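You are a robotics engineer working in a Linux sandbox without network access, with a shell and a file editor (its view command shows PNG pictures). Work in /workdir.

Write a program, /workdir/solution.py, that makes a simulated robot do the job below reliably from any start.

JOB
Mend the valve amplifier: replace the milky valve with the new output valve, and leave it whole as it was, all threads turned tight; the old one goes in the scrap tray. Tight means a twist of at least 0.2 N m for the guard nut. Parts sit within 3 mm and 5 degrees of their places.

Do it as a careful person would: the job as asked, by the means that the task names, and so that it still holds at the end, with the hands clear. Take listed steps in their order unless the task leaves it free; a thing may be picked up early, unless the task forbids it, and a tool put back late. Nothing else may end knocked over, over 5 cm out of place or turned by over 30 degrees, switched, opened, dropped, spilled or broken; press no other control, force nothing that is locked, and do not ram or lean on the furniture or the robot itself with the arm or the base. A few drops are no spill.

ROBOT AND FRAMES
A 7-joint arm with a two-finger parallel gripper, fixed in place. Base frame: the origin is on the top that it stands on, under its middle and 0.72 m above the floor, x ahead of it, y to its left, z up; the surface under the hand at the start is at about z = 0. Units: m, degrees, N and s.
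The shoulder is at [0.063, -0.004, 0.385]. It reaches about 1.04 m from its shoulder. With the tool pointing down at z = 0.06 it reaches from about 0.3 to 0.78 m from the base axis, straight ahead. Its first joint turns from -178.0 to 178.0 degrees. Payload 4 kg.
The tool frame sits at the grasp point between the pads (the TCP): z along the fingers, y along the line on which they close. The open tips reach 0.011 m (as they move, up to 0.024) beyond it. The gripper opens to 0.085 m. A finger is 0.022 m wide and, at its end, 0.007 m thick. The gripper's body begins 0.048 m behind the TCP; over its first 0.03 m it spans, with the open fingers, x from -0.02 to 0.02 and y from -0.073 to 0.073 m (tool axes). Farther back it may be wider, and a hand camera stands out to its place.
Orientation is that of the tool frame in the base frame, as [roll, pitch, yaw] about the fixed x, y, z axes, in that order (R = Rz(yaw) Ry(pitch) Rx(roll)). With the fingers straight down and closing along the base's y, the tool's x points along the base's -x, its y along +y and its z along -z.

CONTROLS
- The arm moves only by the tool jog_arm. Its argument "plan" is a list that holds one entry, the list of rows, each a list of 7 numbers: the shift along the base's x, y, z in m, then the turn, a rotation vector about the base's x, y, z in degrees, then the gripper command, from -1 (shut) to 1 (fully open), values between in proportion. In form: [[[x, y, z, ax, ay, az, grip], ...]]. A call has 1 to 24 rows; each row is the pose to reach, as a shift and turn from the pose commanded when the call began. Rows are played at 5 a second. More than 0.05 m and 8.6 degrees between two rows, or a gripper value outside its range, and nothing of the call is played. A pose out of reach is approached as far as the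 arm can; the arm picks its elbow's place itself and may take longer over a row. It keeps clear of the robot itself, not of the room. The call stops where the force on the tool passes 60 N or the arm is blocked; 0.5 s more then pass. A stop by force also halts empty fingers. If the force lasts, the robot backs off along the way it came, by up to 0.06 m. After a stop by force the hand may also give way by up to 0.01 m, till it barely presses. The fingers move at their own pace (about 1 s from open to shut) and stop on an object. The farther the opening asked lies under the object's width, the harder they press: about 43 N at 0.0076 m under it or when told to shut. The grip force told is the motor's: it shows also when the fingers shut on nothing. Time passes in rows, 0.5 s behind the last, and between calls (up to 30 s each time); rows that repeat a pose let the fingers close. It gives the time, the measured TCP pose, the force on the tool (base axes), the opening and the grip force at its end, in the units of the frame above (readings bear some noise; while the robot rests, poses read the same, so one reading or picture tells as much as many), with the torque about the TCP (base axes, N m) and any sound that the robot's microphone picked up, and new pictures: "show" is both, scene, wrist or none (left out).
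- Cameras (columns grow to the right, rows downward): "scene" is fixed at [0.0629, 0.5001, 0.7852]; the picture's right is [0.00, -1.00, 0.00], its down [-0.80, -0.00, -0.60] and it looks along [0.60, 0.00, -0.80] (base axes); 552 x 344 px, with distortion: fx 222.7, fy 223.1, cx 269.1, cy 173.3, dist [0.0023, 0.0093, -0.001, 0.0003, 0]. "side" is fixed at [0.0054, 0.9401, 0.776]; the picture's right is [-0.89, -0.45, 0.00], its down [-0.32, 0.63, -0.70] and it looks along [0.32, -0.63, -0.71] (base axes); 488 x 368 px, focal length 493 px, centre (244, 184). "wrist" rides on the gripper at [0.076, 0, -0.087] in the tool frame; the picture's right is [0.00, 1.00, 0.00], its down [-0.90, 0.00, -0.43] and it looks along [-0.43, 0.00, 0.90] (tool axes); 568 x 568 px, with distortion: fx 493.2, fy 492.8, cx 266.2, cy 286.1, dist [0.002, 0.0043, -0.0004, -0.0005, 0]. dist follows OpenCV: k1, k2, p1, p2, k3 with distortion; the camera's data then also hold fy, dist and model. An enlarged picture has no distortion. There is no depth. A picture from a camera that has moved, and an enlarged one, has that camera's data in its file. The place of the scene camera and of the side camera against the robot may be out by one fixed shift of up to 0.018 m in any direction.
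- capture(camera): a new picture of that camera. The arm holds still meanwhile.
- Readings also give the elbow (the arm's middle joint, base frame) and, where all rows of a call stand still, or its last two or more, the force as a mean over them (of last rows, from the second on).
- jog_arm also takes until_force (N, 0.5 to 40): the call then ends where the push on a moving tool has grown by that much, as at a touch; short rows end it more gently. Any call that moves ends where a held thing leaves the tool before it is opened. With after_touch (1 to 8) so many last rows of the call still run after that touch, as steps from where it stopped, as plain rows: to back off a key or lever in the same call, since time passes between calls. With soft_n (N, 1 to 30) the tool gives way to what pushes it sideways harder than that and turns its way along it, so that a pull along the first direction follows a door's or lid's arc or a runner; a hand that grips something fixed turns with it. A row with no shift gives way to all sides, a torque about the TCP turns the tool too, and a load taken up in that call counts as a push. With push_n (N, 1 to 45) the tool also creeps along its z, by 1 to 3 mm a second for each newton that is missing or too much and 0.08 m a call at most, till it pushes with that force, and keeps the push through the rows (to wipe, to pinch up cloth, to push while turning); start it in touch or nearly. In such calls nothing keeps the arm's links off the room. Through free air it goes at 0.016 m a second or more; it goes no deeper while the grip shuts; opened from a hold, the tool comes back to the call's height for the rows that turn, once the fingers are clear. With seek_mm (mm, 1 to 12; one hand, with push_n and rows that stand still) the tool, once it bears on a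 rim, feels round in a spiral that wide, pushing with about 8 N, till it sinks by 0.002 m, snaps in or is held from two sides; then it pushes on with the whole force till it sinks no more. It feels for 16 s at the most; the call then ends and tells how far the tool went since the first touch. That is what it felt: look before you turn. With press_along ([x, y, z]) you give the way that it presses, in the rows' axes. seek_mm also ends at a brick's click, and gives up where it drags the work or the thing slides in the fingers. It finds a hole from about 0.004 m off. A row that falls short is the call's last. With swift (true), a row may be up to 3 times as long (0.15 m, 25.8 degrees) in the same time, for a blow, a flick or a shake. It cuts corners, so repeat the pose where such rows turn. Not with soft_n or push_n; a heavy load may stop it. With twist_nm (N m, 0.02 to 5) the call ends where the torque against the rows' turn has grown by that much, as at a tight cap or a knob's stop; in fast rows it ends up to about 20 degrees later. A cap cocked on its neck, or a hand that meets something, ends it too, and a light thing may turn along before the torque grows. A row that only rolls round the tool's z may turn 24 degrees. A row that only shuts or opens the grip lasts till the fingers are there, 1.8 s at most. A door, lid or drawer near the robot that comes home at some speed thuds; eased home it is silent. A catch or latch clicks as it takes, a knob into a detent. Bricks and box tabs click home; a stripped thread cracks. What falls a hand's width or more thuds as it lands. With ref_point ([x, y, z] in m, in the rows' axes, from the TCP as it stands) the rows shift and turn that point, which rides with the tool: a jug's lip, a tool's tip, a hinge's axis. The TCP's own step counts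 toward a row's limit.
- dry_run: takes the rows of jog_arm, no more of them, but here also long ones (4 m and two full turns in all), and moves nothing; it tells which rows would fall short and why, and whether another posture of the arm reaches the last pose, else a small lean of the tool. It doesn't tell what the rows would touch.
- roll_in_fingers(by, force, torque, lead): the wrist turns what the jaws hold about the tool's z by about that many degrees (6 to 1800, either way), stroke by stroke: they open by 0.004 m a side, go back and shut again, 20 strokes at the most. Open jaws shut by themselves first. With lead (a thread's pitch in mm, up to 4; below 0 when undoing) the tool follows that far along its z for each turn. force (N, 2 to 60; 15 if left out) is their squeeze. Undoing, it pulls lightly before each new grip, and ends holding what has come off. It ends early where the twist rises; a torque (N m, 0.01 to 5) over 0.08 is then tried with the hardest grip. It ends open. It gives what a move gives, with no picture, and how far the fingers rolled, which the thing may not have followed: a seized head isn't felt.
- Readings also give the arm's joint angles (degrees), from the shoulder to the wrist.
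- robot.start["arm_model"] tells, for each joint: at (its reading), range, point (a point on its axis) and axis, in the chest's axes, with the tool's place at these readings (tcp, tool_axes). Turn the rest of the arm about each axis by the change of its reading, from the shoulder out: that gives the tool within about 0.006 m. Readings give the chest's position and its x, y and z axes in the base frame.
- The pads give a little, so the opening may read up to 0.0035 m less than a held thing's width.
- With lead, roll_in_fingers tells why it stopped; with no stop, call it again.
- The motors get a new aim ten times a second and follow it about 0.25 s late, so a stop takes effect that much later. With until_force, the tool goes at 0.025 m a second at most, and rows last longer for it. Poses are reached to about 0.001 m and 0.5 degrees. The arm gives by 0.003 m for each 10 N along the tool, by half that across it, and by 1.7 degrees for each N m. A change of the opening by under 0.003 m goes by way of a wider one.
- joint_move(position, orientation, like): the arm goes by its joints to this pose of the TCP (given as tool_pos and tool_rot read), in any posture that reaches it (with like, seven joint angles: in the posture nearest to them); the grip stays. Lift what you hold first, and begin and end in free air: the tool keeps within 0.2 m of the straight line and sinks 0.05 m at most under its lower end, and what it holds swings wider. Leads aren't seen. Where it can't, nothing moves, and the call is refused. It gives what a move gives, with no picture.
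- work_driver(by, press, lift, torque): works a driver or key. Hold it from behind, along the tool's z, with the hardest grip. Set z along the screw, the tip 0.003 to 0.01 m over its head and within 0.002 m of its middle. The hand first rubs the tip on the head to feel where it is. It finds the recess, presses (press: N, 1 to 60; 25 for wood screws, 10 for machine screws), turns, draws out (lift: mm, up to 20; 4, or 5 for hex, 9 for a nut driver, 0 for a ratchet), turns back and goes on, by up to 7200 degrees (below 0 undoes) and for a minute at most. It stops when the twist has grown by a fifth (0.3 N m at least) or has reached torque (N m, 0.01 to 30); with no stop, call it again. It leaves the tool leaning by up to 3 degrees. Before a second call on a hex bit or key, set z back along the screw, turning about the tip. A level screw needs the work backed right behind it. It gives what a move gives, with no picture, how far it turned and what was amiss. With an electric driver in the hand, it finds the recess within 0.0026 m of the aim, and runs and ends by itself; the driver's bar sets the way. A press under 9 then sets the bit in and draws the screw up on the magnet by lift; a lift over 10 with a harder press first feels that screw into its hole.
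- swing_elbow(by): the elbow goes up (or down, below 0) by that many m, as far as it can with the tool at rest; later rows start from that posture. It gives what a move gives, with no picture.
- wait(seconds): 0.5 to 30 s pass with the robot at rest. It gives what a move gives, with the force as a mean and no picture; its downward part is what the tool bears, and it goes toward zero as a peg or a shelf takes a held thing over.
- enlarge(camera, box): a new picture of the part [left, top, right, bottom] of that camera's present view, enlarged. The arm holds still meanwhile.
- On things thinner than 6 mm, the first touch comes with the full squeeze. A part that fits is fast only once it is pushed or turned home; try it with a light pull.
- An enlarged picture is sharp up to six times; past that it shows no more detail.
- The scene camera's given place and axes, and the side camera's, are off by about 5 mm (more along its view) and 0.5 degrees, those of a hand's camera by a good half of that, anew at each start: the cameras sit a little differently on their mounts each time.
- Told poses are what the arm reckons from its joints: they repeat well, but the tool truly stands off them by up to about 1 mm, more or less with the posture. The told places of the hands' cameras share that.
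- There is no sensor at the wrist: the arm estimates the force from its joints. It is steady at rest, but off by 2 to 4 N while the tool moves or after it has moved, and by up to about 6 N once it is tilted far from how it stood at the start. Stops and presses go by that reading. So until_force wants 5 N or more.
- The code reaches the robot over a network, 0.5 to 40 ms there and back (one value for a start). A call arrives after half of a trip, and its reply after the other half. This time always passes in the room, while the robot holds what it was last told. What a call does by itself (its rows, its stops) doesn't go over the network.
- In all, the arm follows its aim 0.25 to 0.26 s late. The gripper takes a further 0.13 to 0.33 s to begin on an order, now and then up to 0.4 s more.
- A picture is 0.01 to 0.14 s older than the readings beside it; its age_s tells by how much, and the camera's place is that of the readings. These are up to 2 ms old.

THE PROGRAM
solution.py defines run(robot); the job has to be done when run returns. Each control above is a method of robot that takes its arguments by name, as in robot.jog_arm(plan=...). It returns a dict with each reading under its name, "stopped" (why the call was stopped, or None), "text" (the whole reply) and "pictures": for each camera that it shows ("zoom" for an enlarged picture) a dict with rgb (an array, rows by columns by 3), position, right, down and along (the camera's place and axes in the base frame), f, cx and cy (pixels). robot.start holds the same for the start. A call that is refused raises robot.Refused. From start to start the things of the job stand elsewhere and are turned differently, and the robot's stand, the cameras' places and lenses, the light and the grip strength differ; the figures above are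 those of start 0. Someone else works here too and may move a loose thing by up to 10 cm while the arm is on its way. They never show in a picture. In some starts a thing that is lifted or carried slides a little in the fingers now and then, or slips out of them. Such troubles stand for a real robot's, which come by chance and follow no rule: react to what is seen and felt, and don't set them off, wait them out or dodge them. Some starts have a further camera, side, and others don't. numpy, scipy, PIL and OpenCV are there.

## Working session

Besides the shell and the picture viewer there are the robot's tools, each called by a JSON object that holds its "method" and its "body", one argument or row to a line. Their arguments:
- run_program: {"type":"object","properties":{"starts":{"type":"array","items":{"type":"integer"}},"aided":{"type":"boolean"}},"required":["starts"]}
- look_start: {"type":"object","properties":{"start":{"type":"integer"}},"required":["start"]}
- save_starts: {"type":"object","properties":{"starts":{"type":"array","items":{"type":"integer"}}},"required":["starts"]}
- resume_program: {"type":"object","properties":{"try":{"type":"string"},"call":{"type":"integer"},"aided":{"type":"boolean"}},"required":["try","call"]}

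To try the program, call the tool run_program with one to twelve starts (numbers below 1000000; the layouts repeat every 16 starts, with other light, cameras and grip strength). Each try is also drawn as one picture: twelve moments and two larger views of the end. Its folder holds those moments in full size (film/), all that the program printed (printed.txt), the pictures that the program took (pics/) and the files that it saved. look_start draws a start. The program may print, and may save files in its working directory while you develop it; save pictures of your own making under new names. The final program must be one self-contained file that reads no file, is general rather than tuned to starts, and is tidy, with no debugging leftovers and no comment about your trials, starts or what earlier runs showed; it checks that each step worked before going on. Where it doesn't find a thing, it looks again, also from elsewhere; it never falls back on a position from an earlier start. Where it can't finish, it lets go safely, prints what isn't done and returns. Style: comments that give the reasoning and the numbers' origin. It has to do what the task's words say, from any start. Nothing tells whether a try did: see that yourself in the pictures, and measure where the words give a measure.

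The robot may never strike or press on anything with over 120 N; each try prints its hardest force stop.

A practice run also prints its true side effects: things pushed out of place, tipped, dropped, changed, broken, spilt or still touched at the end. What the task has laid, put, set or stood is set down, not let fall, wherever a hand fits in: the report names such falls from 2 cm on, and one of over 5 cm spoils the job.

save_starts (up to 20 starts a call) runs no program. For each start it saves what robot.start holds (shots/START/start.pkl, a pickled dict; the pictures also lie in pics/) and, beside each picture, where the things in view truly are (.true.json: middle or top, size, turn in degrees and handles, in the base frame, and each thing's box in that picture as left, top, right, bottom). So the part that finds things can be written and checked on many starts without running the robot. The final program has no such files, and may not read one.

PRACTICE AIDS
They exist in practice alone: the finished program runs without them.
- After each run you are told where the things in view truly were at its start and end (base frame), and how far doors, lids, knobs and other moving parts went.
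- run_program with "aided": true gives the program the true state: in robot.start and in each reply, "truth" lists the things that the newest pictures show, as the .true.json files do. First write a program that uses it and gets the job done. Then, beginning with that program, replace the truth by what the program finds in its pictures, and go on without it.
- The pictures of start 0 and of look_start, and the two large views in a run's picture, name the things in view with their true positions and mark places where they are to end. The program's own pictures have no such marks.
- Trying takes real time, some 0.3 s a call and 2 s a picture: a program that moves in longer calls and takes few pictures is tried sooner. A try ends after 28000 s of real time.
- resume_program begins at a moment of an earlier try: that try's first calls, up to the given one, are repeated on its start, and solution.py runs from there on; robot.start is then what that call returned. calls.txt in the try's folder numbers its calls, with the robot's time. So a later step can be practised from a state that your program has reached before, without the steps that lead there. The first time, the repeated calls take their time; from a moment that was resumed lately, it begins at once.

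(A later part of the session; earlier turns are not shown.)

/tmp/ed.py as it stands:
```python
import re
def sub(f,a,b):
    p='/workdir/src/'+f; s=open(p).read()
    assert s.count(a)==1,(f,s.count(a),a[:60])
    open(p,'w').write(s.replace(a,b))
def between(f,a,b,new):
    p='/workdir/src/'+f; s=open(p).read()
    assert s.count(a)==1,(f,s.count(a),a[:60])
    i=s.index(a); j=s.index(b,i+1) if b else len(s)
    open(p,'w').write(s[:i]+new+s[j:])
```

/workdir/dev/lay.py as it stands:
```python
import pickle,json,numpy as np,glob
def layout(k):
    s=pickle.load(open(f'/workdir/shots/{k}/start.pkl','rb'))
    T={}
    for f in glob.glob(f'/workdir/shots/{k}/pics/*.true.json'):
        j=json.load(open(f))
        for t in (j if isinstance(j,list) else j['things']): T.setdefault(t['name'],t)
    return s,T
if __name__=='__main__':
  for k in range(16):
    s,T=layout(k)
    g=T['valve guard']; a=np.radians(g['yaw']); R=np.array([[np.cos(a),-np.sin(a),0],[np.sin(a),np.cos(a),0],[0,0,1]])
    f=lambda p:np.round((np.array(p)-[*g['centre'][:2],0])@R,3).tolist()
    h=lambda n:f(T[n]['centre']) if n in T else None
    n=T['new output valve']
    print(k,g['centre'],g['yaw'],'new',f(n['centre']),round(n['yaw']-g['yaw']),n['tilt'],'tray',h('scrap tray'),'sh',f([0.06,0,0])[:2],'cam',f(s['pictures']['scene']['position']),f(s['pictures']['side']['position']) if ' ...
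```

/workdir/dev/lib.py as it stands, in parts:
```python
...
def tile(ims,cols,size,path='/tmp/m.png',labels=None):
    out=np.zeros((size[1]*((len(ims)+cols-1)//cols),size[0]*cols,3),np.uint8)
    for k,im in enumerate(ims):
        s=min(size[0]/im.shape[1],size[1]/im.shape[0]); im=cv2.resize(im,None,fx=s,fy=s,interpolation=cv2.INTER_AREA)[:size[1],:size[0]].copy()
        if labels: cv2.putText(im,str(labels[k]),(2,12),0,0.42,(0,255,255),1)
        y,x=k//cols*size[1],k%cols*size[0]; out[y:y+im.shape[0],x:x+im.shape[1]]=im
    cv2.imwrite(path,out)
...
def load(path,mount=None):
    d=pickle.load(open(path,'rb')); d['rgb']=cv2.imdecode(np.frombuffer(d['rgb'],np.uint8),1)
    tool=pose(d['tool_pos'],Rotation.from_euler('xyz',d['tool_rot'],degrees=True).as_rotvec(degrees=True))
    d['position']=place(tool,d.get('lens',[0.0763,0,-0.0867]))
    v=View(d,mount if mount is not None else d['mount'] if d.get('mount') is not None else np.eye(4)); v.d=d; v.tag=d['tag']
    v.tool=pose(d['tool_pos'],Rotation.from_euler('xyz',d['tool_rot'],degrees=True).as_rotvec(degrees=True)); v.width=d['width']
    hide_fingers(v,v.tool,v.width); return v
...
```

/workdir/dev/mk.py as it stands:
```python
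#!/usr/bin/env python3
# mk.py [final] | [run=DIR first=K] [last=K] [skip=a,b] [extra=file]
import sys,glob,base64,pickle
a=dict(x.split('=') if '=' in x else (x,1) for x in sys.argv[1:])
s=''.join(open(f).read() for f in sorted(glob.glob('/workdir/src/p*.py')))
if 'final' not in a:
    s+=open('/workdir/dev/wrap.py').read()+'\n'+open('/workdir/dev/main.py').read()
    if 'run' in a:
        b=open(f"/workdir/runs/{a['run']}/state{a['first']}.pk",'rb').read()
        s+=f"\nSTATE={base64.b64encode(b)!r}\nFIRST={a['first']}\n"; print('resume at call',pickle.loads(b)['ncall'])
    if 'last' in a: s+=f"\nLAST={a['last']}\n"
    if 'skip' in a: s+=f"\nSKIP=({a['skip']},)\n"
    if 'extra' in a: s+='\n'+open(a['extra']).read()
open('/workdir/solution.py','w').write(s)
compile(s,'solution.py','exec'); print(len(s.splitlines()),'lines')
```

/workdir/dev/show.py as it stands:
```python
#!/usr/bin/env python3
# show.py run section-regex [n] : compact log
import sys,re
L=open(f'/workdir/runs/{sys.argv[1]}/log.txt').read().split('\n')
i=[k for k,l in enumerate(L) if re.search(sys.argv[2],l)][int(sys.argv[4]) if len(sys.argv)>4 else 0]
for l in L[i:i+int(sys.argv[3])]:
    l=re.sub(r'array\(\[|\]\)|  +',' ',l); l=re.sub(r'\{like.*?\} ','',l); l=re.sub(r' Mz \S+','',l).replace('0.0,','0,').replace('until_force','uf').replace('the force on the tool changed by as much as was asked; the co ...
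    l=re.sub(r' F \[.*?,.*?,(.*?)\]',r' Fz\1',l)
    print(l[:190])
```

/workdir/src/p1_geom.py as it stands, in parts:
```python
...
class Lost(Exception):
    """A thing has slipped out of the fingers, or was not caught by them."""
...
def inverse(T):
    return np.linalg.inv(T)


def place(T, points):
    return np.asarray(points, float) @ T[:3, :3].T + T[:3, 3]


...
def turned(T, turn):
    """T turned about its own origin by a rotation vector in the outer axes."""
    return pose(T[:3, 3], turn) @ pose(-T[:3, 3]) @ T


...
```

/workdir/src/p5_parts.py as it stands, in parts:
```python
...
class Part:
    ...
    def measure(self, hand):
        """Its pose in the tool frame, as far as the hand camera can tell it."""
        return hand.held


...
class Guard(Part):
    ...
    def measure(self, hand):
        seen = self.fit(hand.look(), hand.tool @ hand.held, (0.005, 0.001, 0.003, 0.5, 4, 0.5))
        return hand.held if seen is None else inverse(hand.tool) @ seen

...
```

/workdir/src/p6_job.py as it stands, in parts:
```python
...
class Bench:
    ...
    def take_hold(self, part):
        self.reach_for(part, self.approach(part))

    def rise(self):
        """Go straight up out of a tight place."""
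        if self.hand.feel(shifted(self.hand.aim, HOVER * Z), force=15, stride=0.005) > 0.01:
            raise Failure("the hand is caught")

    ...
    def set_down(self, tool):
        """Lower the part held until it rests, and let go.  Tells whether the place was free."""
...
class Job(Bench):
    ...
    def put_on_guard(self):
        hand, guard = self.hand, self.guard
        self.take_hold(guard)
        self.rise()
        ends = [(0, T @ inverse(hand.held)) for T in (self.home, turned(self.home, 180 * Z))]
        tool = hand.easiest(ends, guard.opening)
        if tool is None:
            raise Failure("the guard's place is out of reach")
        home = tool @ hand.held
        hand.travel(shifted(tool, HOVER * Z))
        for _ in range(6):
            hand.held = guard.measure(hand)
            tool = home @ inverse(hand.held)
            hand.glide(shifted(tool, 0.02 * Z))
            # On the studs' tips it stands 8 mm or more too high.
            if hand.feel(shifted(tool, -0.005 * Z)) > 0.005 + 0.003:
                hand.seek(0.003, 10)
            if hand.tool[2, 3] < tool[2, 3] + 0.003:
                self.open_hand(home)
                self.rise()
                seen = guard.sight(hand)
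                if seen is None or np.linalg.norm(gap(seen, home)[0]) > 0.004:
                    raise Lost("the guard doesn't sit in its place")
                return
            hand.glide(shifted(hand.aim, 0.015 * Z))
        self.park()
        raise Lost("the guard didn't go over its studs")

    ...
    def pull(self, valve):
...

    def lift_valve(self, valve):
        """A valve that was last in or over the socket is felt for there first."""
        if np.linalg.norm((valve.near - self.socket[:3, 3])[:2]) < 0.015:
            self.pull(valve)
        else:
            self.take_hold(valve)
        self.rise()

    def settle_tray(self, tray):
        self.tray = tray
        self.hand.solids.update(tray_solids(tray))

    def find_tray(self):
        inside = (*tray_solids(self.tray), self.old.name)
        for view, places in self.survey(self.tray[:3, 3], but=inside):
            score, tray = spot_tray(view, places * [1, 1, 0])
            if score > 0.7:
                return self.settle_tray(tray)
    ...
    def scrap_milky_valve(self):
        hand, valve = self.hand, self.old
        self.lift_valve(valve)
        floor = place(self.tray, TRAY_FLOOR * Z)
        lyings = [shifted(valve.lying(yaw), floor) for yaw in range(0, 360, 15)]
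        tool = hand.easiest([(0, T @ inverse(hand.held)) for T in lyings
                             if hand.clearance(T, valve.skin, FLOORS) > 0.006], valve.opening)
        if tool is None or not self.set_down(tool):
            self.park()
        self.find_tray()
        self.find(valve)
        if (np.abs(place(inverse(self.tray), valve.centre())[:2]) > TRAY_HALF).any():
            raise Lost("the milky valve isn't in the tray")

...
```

View /workdir/runs/024_start23/film.png

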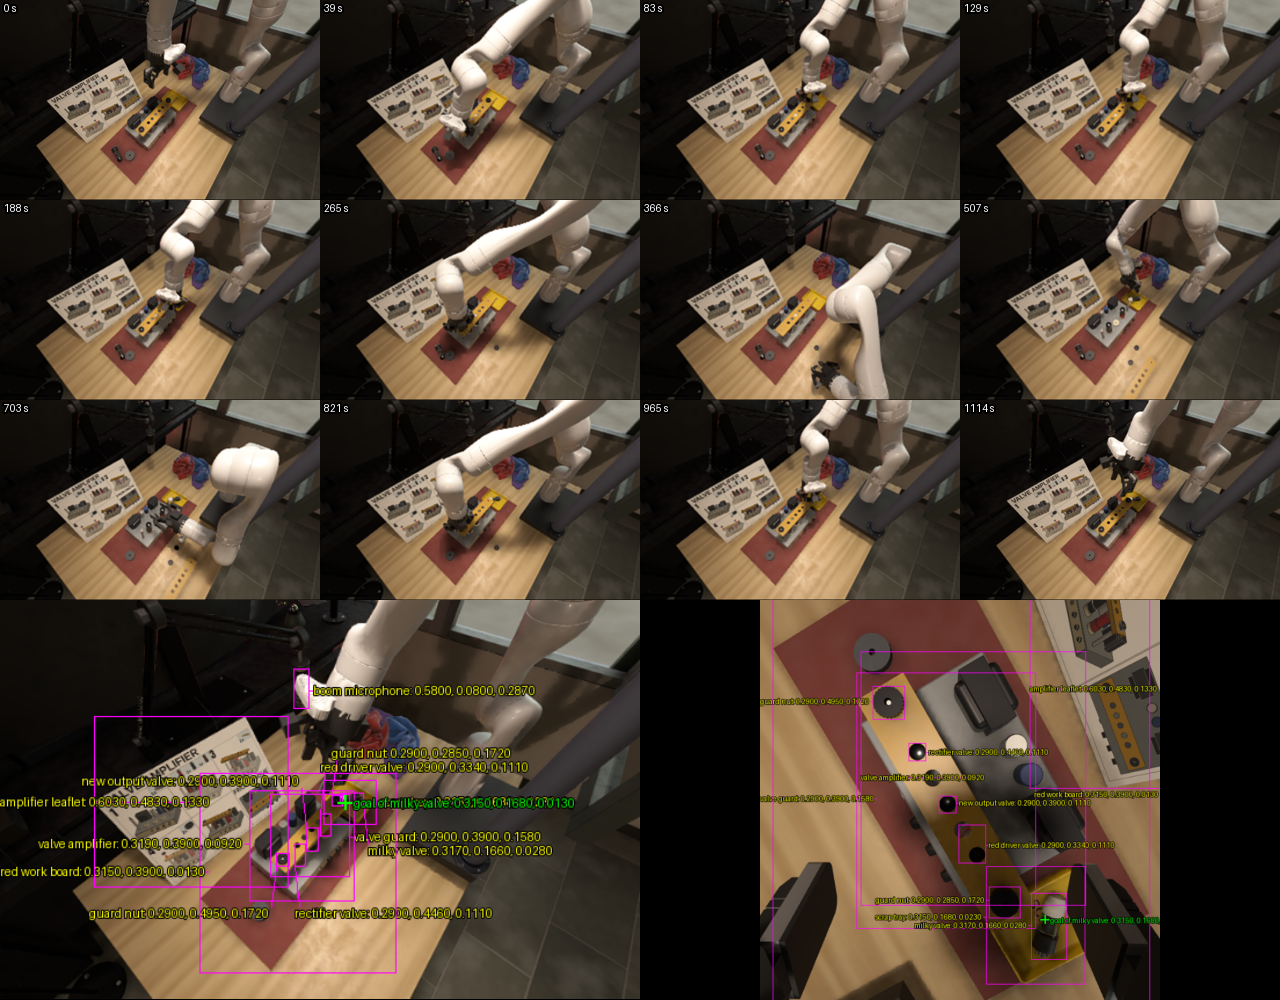

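```bash
cd /workdir; python3 dev/show.py 024_start23 '===== 7' 112 | cut -c1-170
```

```text
# ===== 7 plug in the new valve call 242
# > approach new valve
243 jog_a t528 {n: 1,end: [0,0,0,0,0,0,39]} | [353.0,170.2,200.1] [-168.4,-15.3,90.4] Fz-0.44 w 0.0393 0.1 [13,28,-1,119,-25,44,97] 
244 jog_a t529 {n: 1,end: [0,0,19.4,0,0,0,39]} | [353.2,170.5,219.8] [-168.5,-15.3,90.4] Fz-0.3 w 0.0393 0.1 [13,25,-1,118,-24,47,95] 
245 joint t532 | [401.3,244.2,216.3] [-166.0,-4.2,74.2] Fz-0.8 w 0.0393 0.1 [25,33,-2,101,-14,54,57] 
246 joint t535 | [429.5,333.9,211.3] [-172.7,4.5,55.6] Fz-2.1 w 0.0393 0.0 [38,41,-1,85,-6,61,20] 
247 joint t537 | [430.6,436.6,208.3] [176.5,3.6,33.6] Fz-2.5 w 0.0393 0.1 [51,49,0,68,3,67,-18] 
248 joint t540 | [401.7,542.1,210.8] [171.5,-7.1,10.8] Fz-2.1 w 0.0393 0.0 [63,57,0,51,11,74,-56] 
249 joint t542 | [338.7,640.5,219.1] [179.8,-20,-15.4] Fz-1.1 w 0.0393 0.1 [75,65,0,34,20,82,-94] 
250 jog_a t544 {n: 5,end: [0,0,-140,0,0,0,39]} | [339.0,641.1,81.2] [179.9,-20,-15.4] Fz-0.8 w 0.0393 0.0 [76,74,2,40,20,68,-98] 
251 capture sight
# sight new valve (  -7.8 , -20.54, 0. , 0. , 0. , -5.56 , '')
252 jog_a t545 {n: 1,end: [-5.9,-14.9,0,-0,0,-5.6,39]} | [332.9,625.5,80.2] [180,-19.9,-21.1] Fz-2.9 w 0.0393 0.0 [76,73,3,42,19,68,-104] 
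253 jog_a t548 {uf: 7,n: 14,end: [0,0,-40,0,0,-0,39]} | [333.3,625.6,39.7] [179.8,-20,-21.0] Fz-1.0 w 0.0393 0.1 [76,77,3,41,19,65,-105] 
# feel short -0.0
254 jog_a t550 {n: 1,end: [0,0,0,0,0,0,0]} | [332.9,625.8,39.3] [179.8,-19.9,-21.0] Fz-2.11 w 0.0283 50.3 [76,77,3,41,19,66,-105] 
255 jog_a t552 {uf: 15,n: 8,end: [0,0,40,0,0,0,0]} | [332.5,625.6,79.7] [179.8,-19.9,-21.0] Fz-1.8 w 0.0288 49.8 [76,73,3,42,18,68,-104] 
# feel short 0.0
256 enlarge measure
# measure new valve [ 7.87 -0.21 -0.15 -0.1 15.02 -0. ] 
257 jog_a t555 {n: 9,end: [0,0,240,0,0,0,0]} | [332.8,627.1,279.7] [-179.4,-19.9,-21.3] Fz1.7 w 0.0 36.5 [76,62,3,31,17,89,-96] heard: thud stopped in row 9: the held thi
258 wait t556 {seconds: 0.5} | [332.0,625.8,275.4] [-179.9,-19.9,-21.1] Fz-0.83 w 0.0 36.4 [76,62,3,31,17,89,-96] 
259 jog_a t558 {uf: 15,n: 8,end: [0,0,40,0,0,0,0]} | [332.2,625.1,315.7] [-179.9,-19.9,-21.1] Fz-0.3 w 0.0 36.6 [76,62,4,24,17,96,-94] 
# feel short 4.0
# > approach new valve
# > find new valve
260 joint t562 | [344.7,636.1,263.4] [179.5,-13.1,11.4] Fz-0.3 w 0.0 36.5 [71,56,1,43,11,74,-62] 
261 joint t564 | [346.2,629.8,224.2] [-177.0,-13.3,39.7] Fz-0.8 w 0.0 36.3 [67,52,1,61,3,54,-28] 
262 joint t566 | [349.7,602.9,199.3] [-178.1,-20.8,64.3] Fz-0.6 w 0.0 36.4 [63,47,-1,80,-3,33,4] 
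263 jog_a t568 {n: 1,end: [0,0,0,0,0,0,85]} | [349.7,603.0,200.2] [-178.1,-20.8,64.3] Fz-1.06 w 0.0853 0.1 [63,46,-1,80,-3,33,4] 
264 capture find
# spot new valve 0.38 121 
# spot new valve 0.40 104 
# spot new valve 0.72 1728 
# > nudge new valve
265 jog_a t600 {n: 1,end: [0,0,0,0,0,0,0]} | [349.7,602.9,199.9] [-178.1,-20.8,64.3] Fz-1.34 w 0.0 38.4 [63,47,-1,80,-3,33,4] 
266 joint t603 | [323.2,582.5,146.7] [-178.7,-3.4,80.1] Fz-1.3 w 0.0 38.8 [64,57,-2,64,0,57,16] 
267 joint t604 | [294.1,546.0,117.1] [-171.2,11.9,96.3] Fz-1.7 w 0.0 39.1 [66,67,-1,48,-1,80,30] 
268 jog_a t606 {n: 2,end: [0,0,-40,0,0,0,0]} | [293.7,546.4,77.9] [-171.2,12.4,96.3] Fz-1.1 w 0.0 38.6 [66,71,-1,47,-1,77,30] 
269 jog_a t609 {uf: 7,n: 14,end: [0,0,-40,0,0,0,0]} | [293.5,545.9,37.7] [-171.2,12.4,96.3] Fz-1.3 w 0.0 38.9 [66,74,-1,47,-1,74,30] 
# feel short -0.1
270 jog_a t614 {uf: 8,n: 24,end: [70.1,5.5,0,0,0,0,0]} | [363.9,551.0,37.7] [-171.2,12.4,96.3] Fz0.0 w 0.0 38.6 [61,81,0,29,0,84,34] 
271 jog_a t616 {uf: 8,n: 5,end: [14.6,1.1,0,0,0,0,0]} | [378.5,552.7,38.2] [-171.2,12.3,96.3] Fz-0.5 w 0.0 38.8 [60,84,0,23,0,88,35] 
# feel short -0.0
272 jog_a t616 {n: 1,end: [-12.0,-0.9,0,0,0,0,0]} | [366.6,551.5,37.8] [-171.3,12.4,96.3] Fz-1.2 w 0.0 39.0 [61,82,0,28,0,85,34] 
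273 jog_a t618 {uf: 15,n: 8,end: [0,0,40,0,0,0,0]} | [366.7,552.1,78.3] [-171.3,12.3,96.3] Fz-2.3 w 0.0 38.0 [61,78,-1,29,0,88,34] 
# feel short -0.5
# > find new valve
274 jog_a t620 {n: 1,end: [0,0,20,0,0,0,0]} | [366.4,551.1,96.9] [-171.2,12.4,96.3] Fz-0.7 w 0.0 38.7 [61,77,-1,29,1,89,34] 
275 joint t622 | [406.6,560,138.8] [-179.7,-2.9,76.0] Fz-1.0 w 0.0 38.7 [58,60,1,57,-3,60,20] 
276 joint t624 | [429.7,528.7,199.4] [-179.0,-20.4,54.9] Fz-1.0 w 0.0 38.4 [54,44,0,85,-3,31,3] 
277 jog_a t626 {n: 1,end: [0,0,0,0,0,0,85]} | [429.8,528.7,199.6] [-179.0,-20.4,55.0] Fz-1.46 w 0.0853 0.2 [54,44,0,85,-3,31,3] 
278 capture find
# spot new valve 0.66 106 
279 jog_a t630 {n: 1,end: [0,0,0,0,0,0,39]} | [429.7,528.7,199.6] [-179.0,-20.4,55.0] Fz-2.22 w 0.0389 0.0 [54,44,0,85,-3,31,3] 
280 joint t633 | [443.0,549.5,153.2] [-178.6,-6.3,29.9] Fz-0.5 w 0.0389 0.1 [56,58,0,60,2,56,-27] 
281 joint t635 | [444.7,536.4,120.7] [170.3,0,2.3] Fz0.9 w 0.0389 0.1 [57,72,1,34,4,82,-55] 
282 jog_a t636 {n: 2,end: [0,0,-40,0,0,0,39]} | [444.5,536.5,80.5] [170.3,0,2.3] Fz0.4 w 0.0389 0.0 [57,75,1,35,4,78,-56] 
283 capture sight
# sight new valve ( -3.42, -1.97, 0. , 0. , 0. , -1.11 , '')
284 jog_a t637 {n: 1,end: [-3.4,-1.3,0,0,0,-1.1,39]} | [441.6,535.8,80.9] [170.3,0,1.3] Fz-0.2 w 0.0389 0.0 [57,75,2,36,4,77,-57] 
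285 jog_a t640 {uf: 7,n: 14,end: [0,0,-40,0,-0,-0,39]} | [441.6,535.7,40.9] [170.3,0,1.3] Fz-1.5 w 0.0389 0.0 [57,78,2,35,4,75,-57] 
# feel short 0.3
286 jog_a t642 {n: 1,end: [0,0,0,0,0,0,0]} | [441.6,535.7,41.0] [170.3,0,1.3] Fz-1.44 w 0.0323 49.3 [57,78,2,35,4,75,-57] 
287 jog_a t644 {uf: 15,n: 9,end: [0,0,40,0,0,0,0]} | [441.5,535.7,80.7] [170.3,0,1.3] Fz-2.4 w 0.0323 49.3 [57,75,2,36,4,78,-57] 
# feel short -0.1
288 enlarge measure
# measure new valve [ 0. 0. -0.9 0. -0. 0. ] 
# > park
# > set_down 
289 jog_a t646 {n: 4,end: [0,0,91.6,0,0,0,0]} | [440.9,535.3,171.6] [170.2,0.1,1.3] Fz0.0 w 0.0323 49.9 [57,69,2,33,4,87,-56] 
290 joint t648 | [283.0,606.1,171.1] [175.8,2.2,43.4] Fz-2.0 w 0.0323 49.6 [71,62,0,48,3,74,-28] 
291 joint t650 | [112.3,621.7,172.5] [-179.9,-0.1,85.0] Fz-0.4 w 0.0323 50.1 [84,55,-1,62,1,62,0] 
292 jog_a t652 {n: 4,end: [0,0,-100,0,0,0,0]} | [112.5,622.3,72.3] [180,-0.1,85.4] Fz-2.3 w 0.0323 49.8 [84,63,-1,65,1,52,-1] 
293 enlarge measure
# measure new valve [ 0. 0. -1.36 0. -0. 0. ] 
294 jog_a t653 {n: 1,end: [-0.1,-1.4,0,-0,0,0,0]} | [112.3,620.5,71.9] [180,-0.1,85.4] Fz-0.7 w 0.0323 50.0 [84,63,-1,65,2,52,-1] 
295 jog_a t657 {uf: 7,n: 21,end: [0,0,-60,-0,0,0,0]} | [112.7,620.9,32.7] [180,-0.1,85.4] Fz0.7 w 0.0323 49.7 [84,67,-1,64,2,48,-1] stopped in row 17: FORCE pose now lies
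296 jog_a t658 {uf: 7,n: 7,end: [0,0,-20.4,-0,0,0,0]} | [112.7,621.1,32.7] [180,-0.1,85.4] Fz0.3 w 0.0323 49.7 [84,67,-1,64,2,48,-1] stopped in row 3: FORCE pose now lies
# feel short 20.4
297 jog_a t659 {n: 1,end: [0,0,0,0,0,0,39]} | [112.7,621.0,32.5] [180,-0.1,85.4] Fz-0.07 w 0.0393 0.0 [84,67,-1,64,2,48,-1] 
298 jog_a t661 {uf: 15,n: 9,end: [0,0,40,0,0,0,39]} | [112.8,620.3,72.6] [180,-0.1,85.3] Fz0.0 w 0.0393 0.1 [84,63,-2,65,2,52,-1] 
# feel short 0.1
299 jog_a t663 {uf: 15,n: 8,end: [0,0,40,0,0,0,39]} | [112.7,620.5,112.3] [180,-0.1,85.3] Fz-1.8 w 0.0393 0.1 [84,60,-2,65,2,56,-1] 
# feel short 0.4
# > approach new valve
300 jog_a t665 {n: 1,end: [0,0,0,0,0,0,39]} | [112.6,620.4,112.0] [180,-0.1,85.3] Fz-1.86 w 0.0393 0.1 [84,60,-2,65,2,56,-1] 
301 joint t667 | [110.4,597.1,89.6] [-180,-9.8,85.1] Fz-1.2 w 0.0393 0.1 [85,54,0,85,1,31,0] 
302 jog_a t668 {n: 1,end: [0,0,-20,0,0,0,39]} | [110.6,598.2,70.0] [-180,-9.8,85.1] Fz0.4 w 0.0393 0.0 [85,56,0,85,1,29,0] 
303 capture sight
# sight new valve ( -1.74, -2.14, 0. , 0. , -0. , -2.93 , '')
304 jog_a t669 {n: 1,end: [-4.7,-1.8,0,0,-0,-2.9,39]} | [106.2,595.9,70.2] [-180,-9.8,82.1] Fz0.4 w 0.0393 0.0 [86,56,1,85,0,29,-3] 
305 jog_a t672 {uf: 7,n: 14,end: [0,0,-40,-0,0,-0,39]} | [106.0,595.8,30.5] [180,-9.8,82.2] Fz0.4 w 0.0393 0.0 [86,60,1,85,0,25,-4] 
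# feel short 0.6
306 jog_a t674 {n: 1,end: [0,0,0,0,0,0,0]} | [105.9,595.7,30.6] [180,-9.8,82.2] Fz0.68 w 0.0283 49.6 [86,60,1,85,0,25,-4] 
307 jog_a t676 {uf: 15,n: 9,end: [0,0,40,0,0,0,0]} | [105.9,595.3,69.7] [180,-9.8,82.2] Fz-2.2 w 0.0283 49.7 [86,56,1,86,0,29,-4] 
# feel short 0.2
308 enlarge measure
# measure new valve [0. 0. 0. 0. 0. 0.] 
309 jog_a t679 {n: 8,end: [0,0,220,0,0,0,0]} | [106.3,595.5,290.5] [180,-9.9,82.2] Fz0.6 w 0.0283 49.5 [86,37,0,76,1,57,-4] 
310 joint t682 | [208.9,362.3,220.0] [160.4,42.8,115.5] Fz-0.7 w 0.0283 49.9 [84,47,-15,95,42,81,2] 
311 joint t685 | [275.2,390.4,289.8] [178.6,80.2,178.4] Fz0.2 w 0.0283 50.3 [83,56,-28,114,83,105,9] 
312 jog_a t686 {n: 4,end: [0,0,-105.5,0,0,0,0]} | [275.0,391.4,184.2] [179.7,80.5,179.5] Fz1.5 w 0.0283 49.8 [90,69,-18,110,84,97,0] 
313 enlarge measure
# measure new valve [ 0. 0. -3.24 0. 0. 0. ] 
314 jog_a t687 {n: 1,end: [0,0,-16.8,0,0,0,0]} | [275.2,390.8,167.1] [-180,80.5,179.8] Fz-1.1 w 0.0283 49.8 [90,72,-17,108,84,97,-1] 
315 jog_a t690 {uf: 7,n: 16,end: [0,0,-45.0,0,0,0,0]} | [275.9,390.3,134.4] [179.9,80.3,179.7] Fz-1.1 w 0.0283 49.7 [91,76,-16,106,85,96,-3] stopped in row 14: FORCE pose
316 jog_a t692 {uf: 7,n: 4,end: [0,0,-11.7,0,0,0,0]} | [275.7,390.3,131.6] [-180,80.4,179.7] Fz-3.0 w 0.0283 49.6 [91,77,-16,106,85,96,-3] stopped in row 4: FORCE pose no
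317 jog_a t693 {uf: 7,n: 3,end: [0,0,-8.9,0,0,0,0]} | [275.6,390.3,131.5] [179.9,80.5,179.7] Fz-1.9 w 0.0283 48.9 [91,77,-16,106,85,96,-3] stopped in row 3: FORCE pose no
# feel short 8.8
318 jog_a t696 {uf: 22,n: 12,end: [0,0,-12.0,0,0,0,0]} | [275.3,390.6,126.7] [-179.8,80.8,179.7] Fz14.1 w 0.0283 49.6 [91,78,-16,105,85,96,-3] heard: snap
319 jog_a t696 {n: 1,end: [0,0,7.2,0,0,0,0]} | [275.6,390.5,126.9] [179.8,80.4,179.4] Fz0.0 w 0.0283 49.8 [91,77,-16,105,85,96,-3] 
```

```bash
cd /workdir; cat > /tmp/t4.py <<'E'
exec(open('/workdir/dev/lib.py').read())
ims=[]
for n in (251,256,264,278,283,313):
    v=load(f'/workdir/runs/024_start23/v{n}.pkl'); ims.append(np.clip(v.rgb[...,::-1]*1.5,0,255).astype(np.uint8))
tile(ims,3,(400,400),labels=(251,256,264,278,283,313))
E
python3 /tmp/t4.py; grep -h "sight new\|measure new\|measure mil\|measure guard" runs/024_start*/log.txt | sed 's/array//g; s/  */ /g' | cut -c1-90 | awk '{print}' | head -90
```

```text
# measure guard [-0.06 -0.61 0.19 -0.04 0.25 0.02] 
# measure guard [-0.02 0.11 -2.79 0.24 -0.12 0.04] 
# measure milky valve [ 0. 0. -0.27 0. 0. 0. ] 
# sight new valve (([-33.6 , -18.75, 0. , 0. , 0. , 8.33]), '')
# measure new valve [ 0. 0. -1.83 0. 0. 0. ] 
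# measure new valve [-2.32 0.43 1.15 -0.08 -3.62 -0. ] 
# measure guard [-0.32 -0.42 -0.48 -0.04 -0.12 -0.06] 
# measure guard [-0.56 -0.06 0.25 -0.02 0.1 -0.11] 
# measure guard [-0.11 0.44 0.02 -0.05 -0.04 0.26] 
# measure milky valve [-0. 0. -1.44 0. 0. 0. ] 
# sight new valve (([-24.92, 10.22, 0. , 0. , 0. , 0.56]), '')
# sight new valve (([-7.15, 1.17, 0. , 0. , 0. , -5. ]), '')
# measure new valve [-0. 0. 1.12 0. -0. 0. ] 
# measure new valve [-2.55 -0.32 0.58 0.04 4.11 0. ] 
# sight new valve (([ 0.9 , 4.09, 0. , 0. , -0. , 0.83]), '')
# measure new valve [-0. 0. -0.7 0. 0. 0. ] 
# measure new valve [ 0. 0. -0.9 0. 0. 0. ] 
# measure guard [-0.44 0.07 -0.17 -0.01 -0.58 0.01] 
# measure guard [-0.54 -0.05 0.36 -0.03 -0. 0.02] 
# measure guard [ 0.08 0.37 -0.13 -0.04 0.18 0.13] 
# measure milky valve [-3.16 -0.38 -1.13 0.15 -0.21 0. ] 
# sight new valve (([-4.68, -1.42, 0. , 0. , 0. , 1.11]), '')
# measure new valve [ 0. 0. 2.84 0. -0. 0. ] 
# measure new valve [ 0. 0. 0.14 0. -0. 0. ] 
# sight new valve (([ 1. , -1.13, 0. , 0. , -0. , -0.57]), '')
# measure new valve [-0. 0. -0. 0. -0. 0.] 
# measure new valve [ 0. 0. -1.27 0. -0. 0. ] 
# measure guard [-0.11 -0.05 -5.41 0.04 -0.11 -0.02] 
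# measure guard [-0.88 -0.22 0.37 0.02 -0.02 -0.28] 
# measure guard [-0.09 0.24 0.2 0. -0.15 0.18] 
# measure milky valve [ 3.17 -0.12 -1.34 -0.12 -0.65 -0. ] 
# sight new valve None
# sight new valve (([ 0.52, -0.86, 0. , 0. , 0. , 1.11]), '')
# measure new valve [-3.47 -0.23 -0.92 -0.01 1.96 0. ] 
# measure new valve [ 0. -0. 0. 0. 0. 0.] 
# measure guard [-0.47 -0.2 -0.39 -0.02 -0.34 -0.24] 
# measure guard [-0.8 0.24 -0.19 -0.01 0.07 0.13] 
# measure guard [0.02 0.05 0.15 0.07 0.06 0.1 ] 
# measure milky valve [-0. 0. -0.99 0. 0. 0. ] 
# sight new valve (([1.22, 1.11, 0. , 0. , 0. , 0. ]), '')
# measure new valve [ 0. 0. -0.98 0. -0. 0. ] 
# measure new valve [ 0. 0. -0.21 0. -0. 0. ] 
# measure guard [-0.22 -0.05 -0.4 -0. -0.23 0.02] 
# measure guard [-0.02 0.46 -0.25 0. 0.51 -0.29] 
# measure guard [-0.55 0.23 0.44 -0.02 -0.5 0.17] 
# measure milky valve [-0. 0. -0.46 0. -0. 0. ] 
# sight new valve None
# measure new valve [ 0. 0. -0.01 0. 0. 0. ] 
# measure new valve [11.02 1.13 -1.4 0.01 4.4 -0. ] 
# sight new valve None
# sight new valve (([-0.43, 2.5 , 0. , 0. , 0. , -0.56]), '')
# measure new valve [ 0. 0. 0. 0. -0. 0.] 
# measure new valve [ 0. 0. -2.22 0. -0. 0. ] 
# measure guard [ 0.14 0.35 -0.74 0.02 -0. -0.27] 
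# measure guard [-0.69 -0.34 -0.18 -0. -0.05 -0.09] 
# measure guard [-0.16 0.21 0.23 0. 0.08 0.1 ] 
# measure milky valve [ 0. 0. -1.02 0. 0. 0. ] 
# sight new valve (([-1.67, -0.67, 0. , 0. , 0. , 0. ]), '')
# measure new valve [ 0. 0. -0.63 0. -0. 0. ] 
# measure new valve [ 0. 0. -0.72 0. -0. 0. ] 
# measure guard [-0.5 -0.31 -0.24 0. -0.35 -0.15] 
# measure guard [ 0.31 -0.31 0.01 0.02 0.3 -0.17] 
# measure guard [ 0.11 0.21 -0.19 0.1 -0.2 0.08] 
# measure milky valve [ 0. 0. -0.99 0. -0. 0. ] 
# sight new valve (([ -7.8 , -20.54, 0. , 0. , 0. , -5.56]), '')
# measure new valve [ 7.87 -0.21 -0.15 -0.1 15.02 -0. ] 
# sight new valve (([-3.42, -1.97, 0. , 0. , 0. , -1.11]), '')
# measure new valve [ 0. 0. -0.9 0. -0. 0. ] 
# measure new valve [ 0. 0. -1.36 0. -0. 0. ] 
# sight new valve (([-1.74, -2.14, 0. , 0. , -0. , -2.93]), '')
# measure new valve [0. 0. 0. 0. 0. 0.] 
# measure new valve [ 0. 0. -3.24 0. 0. 0. ] 
# measure guard [-0. -0.17 0. -0.03 -0.1 -0.17] 
```

View /tmp/m.png

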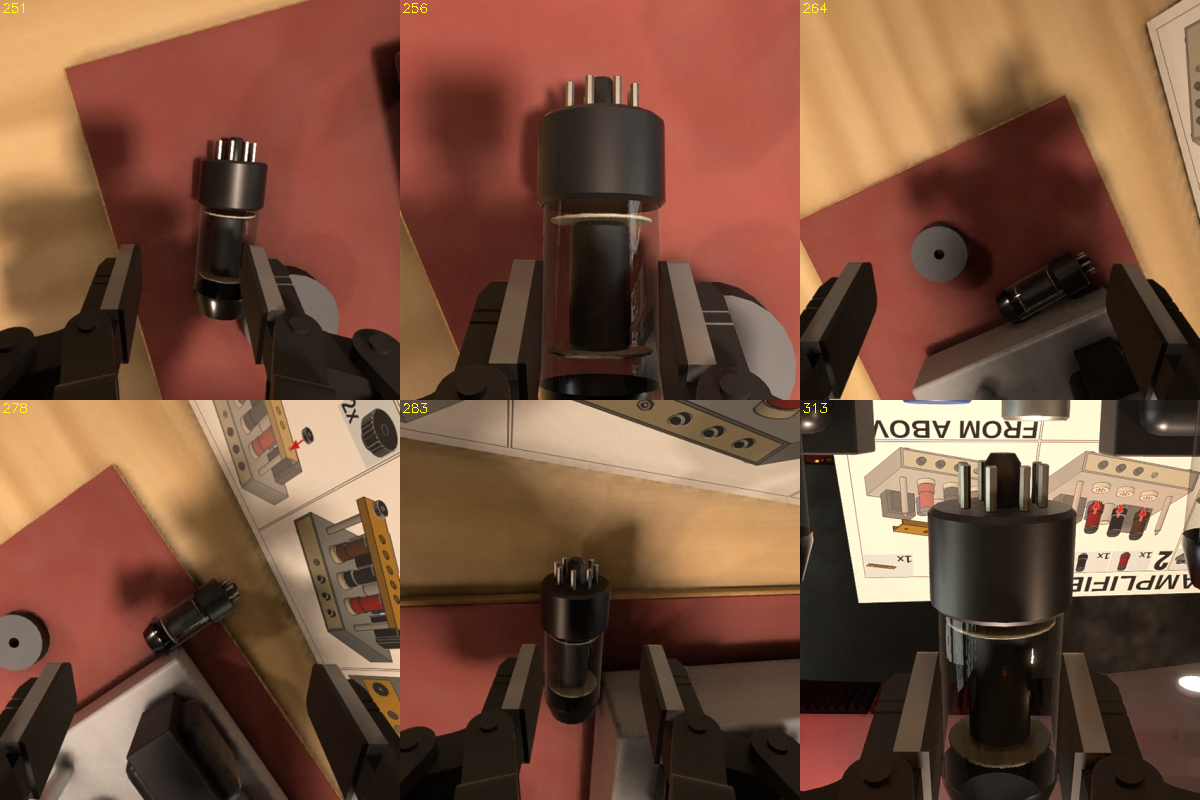

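```bash
cd /workdir; cat > /tmp/e3.py <<'E'
exec(open('/tmp/ed.py').read())
between('p6_job.py','''    def lift_valve(self, valve):''','''    def settle_tray''','''    def lift_valve(self, valve):
        """A valve that was last in or over the socket is felt for there first.  One that slides
        half of the way out of the fingers as it is lifted is put back and gripped anew."""
        hand = self.hand
        if np.linalg.norm((valve.near - self.socket[:3, 3])[:2]) < 0.015:
            self.pull(valve)
            return self.rise()
        self.take_hold(valve)
        grasp, gripped = hand.aim, hand.held
        self.rise()
        hand.held = valve.measure(hand)
        if (place(hand.held, valve.middle) - place(gripped, valve.middle))[2] > 0.005:
            self.set_down(grasp)
            valve.astray = True
            raise Lost(f"the {valve.name} slid in the fingers")

''')
sub('p6_job.py','''        self.lift_valve(valve)
        hand.held = valve.measure(hand)
        tool = self.at_socket''','''        self.lift_valve(valve)
        tool = self.at_socket''')
sub('p6_job.py','''        ends = [(0, T @ inverse(hand.held)) for T in (self.home, turned(self.home, 180 * Z))]
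''','''        # It fits either way round, but goes back as it was if the arm can do that.
        ends = [(5 * yaw, turned(self.home, yaw * Z) @ inverse(hand.held)) for yaw in (0, 180)]
''')
E
python3 /tmp/e3.py; python3 dev/mk.py extra=dev/e32.py
```

```text
1975 lines
```

```bash
cd /workdir; cat > /tmp/e3.py <<'E'
exec(open('/tmp/ed.py').read())
between('p6_job.py','''        self.take_hold(valve)
        grasp, gripped''','''    def settle_tray''','''        for may_regrip in (True, True, False):
            self.take_hold(valve)
            grasp = hand.aim
            self.rise()
            held = valve.measure(hand)
            slid = (place(held, valve.middle) - place(hand.held, valve.middle))[2] > 0.005
            if not (slid and may_regrip and self.set_down(grasp)):
                hand.held = held
                return

''')
E
python3 /tmp/e3.py; python3 dev/mk.py extra=dev/e32.py
```

```text
1976 lines
```

{"method": "run_program", "body": {
  "starts": [0,3,8,10],
  "aided": true
}}

```text
start 0: the program ran to its end; ended at 382 s after 178 calls; force stops 0; side effects: mend nut1 on the floor; picture: runs/025_start0/film.png
truly, at the start (base frame, m): valve guard middle [0.29, 0.39, 0.158], turned -90.0 degrees; rectifier valve middle [0.29, 0.446, 0.111], turned -90.0 degrees; new output valve middle [0.381, 0.635, 0.025], turned 28.0 degrees; red driver valve middle [0.29, 0.334, 0.111], turned -90.0 degrees; guard nut middle [0.29, 0.495, 0.172], turned -90.0 degrees; guard nut middle [0.29, 0.285, 0.172], turned -90.0 degrees; milky valve middle [0.29, 0.39, 0.111], turned -90.0 degrees; scrap tray inside top [0.315, 0.168, 0.013], turned -90.0 degrees; boom microphone middle [0.58, 0.08, 0.287], turned 90.0 degrees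; valve amplifier middle [0.319, 0.39, 0.092], turned -90.0 degrees; amplifier leaflet middle [0.599, 0.465, 0.133], turned -82.0 degrees; red work board middle [0.315, 0.39, 0.013], turned -90.0 degrees; scrap tray middle [0.315, 0.168, 0.023], turned -90.0 degrees
truly, at the end (base frame, m): valve guard middle [0.29, 0.39, 0.159], turned -90.0 degrees; rectifier valve middle [0.29, 0.446, 0.111], turned -90.0 degrees; new output valve middle [0.353, 0.618, 0.025], turned -145.0 degrees; red driver valve middle [0.29, 0.334, 0.111], turned -90.0 degrees; guard nut middle [0.29, 0.495, 0.172], turned -90.0 degrees; guard nut middle [-0.329, 0.4, -0.708], turned 0.0 degrees; milky valve middle [0.29, 0.39, 0.111], turned -90.0 degrees; scrap tray inside top [0.315, 0.168, 0.013], turned -90.0 degrees; boom microphone middle [0.58, 0.08, 0.287], turned 90.0 degrees; scrap tray middle [0.315, 0.168, 0.023], turned -90.0 degrees; valve amplifier middle [0.319, 0.39, 0.092], turned -90.0 degrees; red work board middle [0.315, 0.39, 0.013], turned -90.0 degrees; amplifier leaflet middle [0.599, 0.465, 0.133], turned -82.0 degrees; stage towel middle [0.447, -0.149, 0.026], its own corners [[0.515, -0.121, 0.003], [0.471, -0.253, 0.007], [0.414, -0.243, 0.035], [0.4, -0.014, 0.005]], 25% lying open; purple sock middle [0.377, -0.147, 0.002], its own corners (two of the hem, then the upper outer ends) [[0.242, -0.019, 0.006], [0.33, -0.217, 0.001], [0.552, -0.231, 0.002], [0.552, -0.156, 0.007]], the middle of its top edge [0.359, -0.123, 0.002], 100% lying open
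[178 t382] 0 O FAILED [(([-105, 0, 172], 0), 'F', 244)] Failure('the first nut is nowhere to be seen')

start 3: the program ran to its end; ended at 240 s after 114 calls; force stops 0; side effects: none; picture: runs/025_start3/film.png
truly, at the start (base frame, m): valve guard middle [0.552, 0.141, 0.158], turned -135.0 degrees; rectifier valve middle [0.591, 0.181, 0.111], turned -135.0 degrees; new output valve middle [0.623, 0.345, 0.025], turned 91.0 degrees; red driver valve middle [0.512, 0.102, 0.111], turned -135.0 degrees; guard nut middle [0.626, 0.216, 0.172], turned -135.0 degrees; guard nut middle [0.477, 0.067, 0.172], turned -135.0 degrees; milky valve middle [0.552, 0.141, 0.111], turned -135.0 degrees; scrap tray inside top [0.412, -0.033, 0.013], turned -135.0 degrees; valve amplifier middle [0.572, 0.121, 0.092], turned -135.0 degrees; red work board middle [0.569, 0.124, 0.013], turned -135.0 degrees; scrap tray middle [0.412, -0.033, 0.023], turned -135.0 degrees; boom microphone middle [0.537, -0.283, 0.287], turned 45.0 degrees
truly, at the end (base frame, m): valve guard middle [0.552, 0.141, 0.159], turned -135.0 degrees; rectifier valve middle [0.591, 0.181, 0.111], turned -135.0 degrees; new output valve middle [0.624, 0.314, 0.025], turned -81.0 degrees; red driver valve middle [0.512, 0.102, 0.111], turned -135.0 degrees; guard nut middle [0.555, 0.319, 0.007], turned 133.0 degrees; guard nut middle [0.477, 0.067, 0.172], turned -135.0 degrees; milky valve middle [0.552, 0.141, 0.111], turned -135.0 degrees; scrap tray inside top [0.412, -0.033, 0.013], turned -135.0 degrees; valve amplifier middle [0.572, 0.121, 0.092], turned -135.0 degrees; red work board middle [0.569, 0.124, 0.013], turned -135.0 degrees; scrap tray middle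 [0.412, -0.033, 0.023], turned -135.0 degrees
[114 t240] 0 O FAILED [(([-129, -123, 7], 180), 'F', 1)] Failure("the fingers can't get at the second nut")

start 8: the program ran to its end; ended at 662 s after 345 calls; force stops 0; side effects: mend nut0 is still touched; picture: runs/025_start8/film.png
truly, at the start (base frame, m): valve guard middle [0.446, 0.106, 0.158], turned -135.0 degrees; rectifier valve middle [0.485, 0.146, 0.111], turned -135.0 degrees; new output valve middle [0.662, 0.227, 0.024], turned -126.0 degrees; red driver valve middle [0.406, 0.066, 0.111], turned -135.0 degrees; guard nut middle [0.52, 0.18, 0.172], turned -135.0 degrees; guard nut middle [0.371, 0.032, 0.172], turned -135.0 degrees; milky valve middle [0.446, 0.106, 0.111], turned -135.0 degrees; scrap tray inside top [0.306, -0.069, 0.013], turned -135.0 degrees; boom microphone middle [0.431, -0.318, 0.287], turned 45.0 degrees; amplifier leaflet middle [0.723, -0.049, 0.133], turned -131.0 degrees; valve amplifier middle [0.466, 0.085, 0.092], turned -135.0 degrees; scrap tray middle [0.306, -0.069, 0.023], turned -135.0 degrees; red work board middle [0.463, 0.088, 0.013], turned -135.0 degrees
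truly, at the end (base frame, m): valve guard middle [0.446, 0.106, 0.159], turned -135.0 degrees; rectifier valve middle [0.485, 0.146, 0.111], turned -135.0 degrees; new output valve middle [0.661, 0.228, 0.024], turned -126.0 degrees; red driver valve middle [0.406, 0.066, 0.111], turned -135.0 degrees; guard nut middle [0.52, 0.18, 0.178], turned -1.0 degrees; guard nut middle [0.371, 0.032, 0.172], turned -135.0 degrees; milky valve middle [0.446, 0.106, 0.111], turned -135.0 degrees; scrap tray inside top [0.306, -0.069, 0.013], turned -135.0 degrees; valve amplifier middle [0.466, 0.086, 0.092], turned -135.0 degrees; red work board middle [0.463, 0.088, 0.013], turned -135.0 degrees; amplifier leaflet middle [0.723, -0.049, 0.133], turned -131.0 degrees; scrap tray middle [0.306, -0.069, 0.023], turned -135.0 degrees
0 I (([-49,-241,12],90),'R',2) [0] h end tilt 0 95s
[345 t662] 1 S FAILED [(([-104, 1, 178], 0), 'F', 3)] Failure("the second nut doesn't come off")

start 10: the program ran to its end; ended at 357 s after 172 calls; force stops 0; side effects: none; picture: runs/025_start10/film.png
truly, at the start (base frame, m): valve guard middle [0.29, 0.49, 0.158], turned -90.0 degrees; rectifier valve middle [0.29, 0.546, 0.111], turned -90.0 degrees; new output valve middle [0.235, 0.746, 0.024], turned -141.0 degrees; red driver valve middle [0.29, 0.434, 0.111], turned -90.0 degrees; guard nut middle [0.29, 0.595, 0.172], turned -90.0 degrees; guard nut middle [0.29, 0.385, 0.172], turned -90.0 degrees; milky valve middle [0.29, 0.49, 0.111], turned -90.0 degrees; scrap tray inside top [0.315, 0.268, 0.013], turned -90.0 degrees; valve amplifier middle [0.319, 0.49, 0.092], turned -90.0 degrees
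truly, at the end (base frame, m): valve guard middle [0.29, 0.49, 0.159], turned -90.0 degrees; rectifier valve middle [0.29, 0.546, 0.111], turned -90.0 degrees; new output valve middle [0.235, 0.746, 0.024], turned -141.0 degrees; red driver valve middle [0.29, 0.434, 0.111], turned -90.0 degrees; guard nut middle [0.281, 0.606, 0.174], turned 143.0 degrees; guard nut middle [0.29, 0.385, 0.172], turned -90.0 degrees; milky valve middle [0.29, 0.49, 0.111], turned -90.0 degrees; scrap tray inside top [0.315, 0.268, 0.013], turned -90.0 degrees; boom microphone middle [0.58, 0.18, 0.287], turned 90.0 degrees; amplifier leaflet middle [0.62, 0.59, 0.133], turned -92.0 degrees; valve amplifier middle [0.319, 0.49, 0.092], turned -90.0 degrees; red work board middle [0.315, 0.49, 0.013], turned -90.0 degrees; scrap tray middle [0.315, 0.268, 0.023], turned -90.0 degrees
[172 t357] 0 G FAILED [(([-116, -9, 174], 13), 'F', 224)] Failure('the second nut is nowhere to be seen')
```

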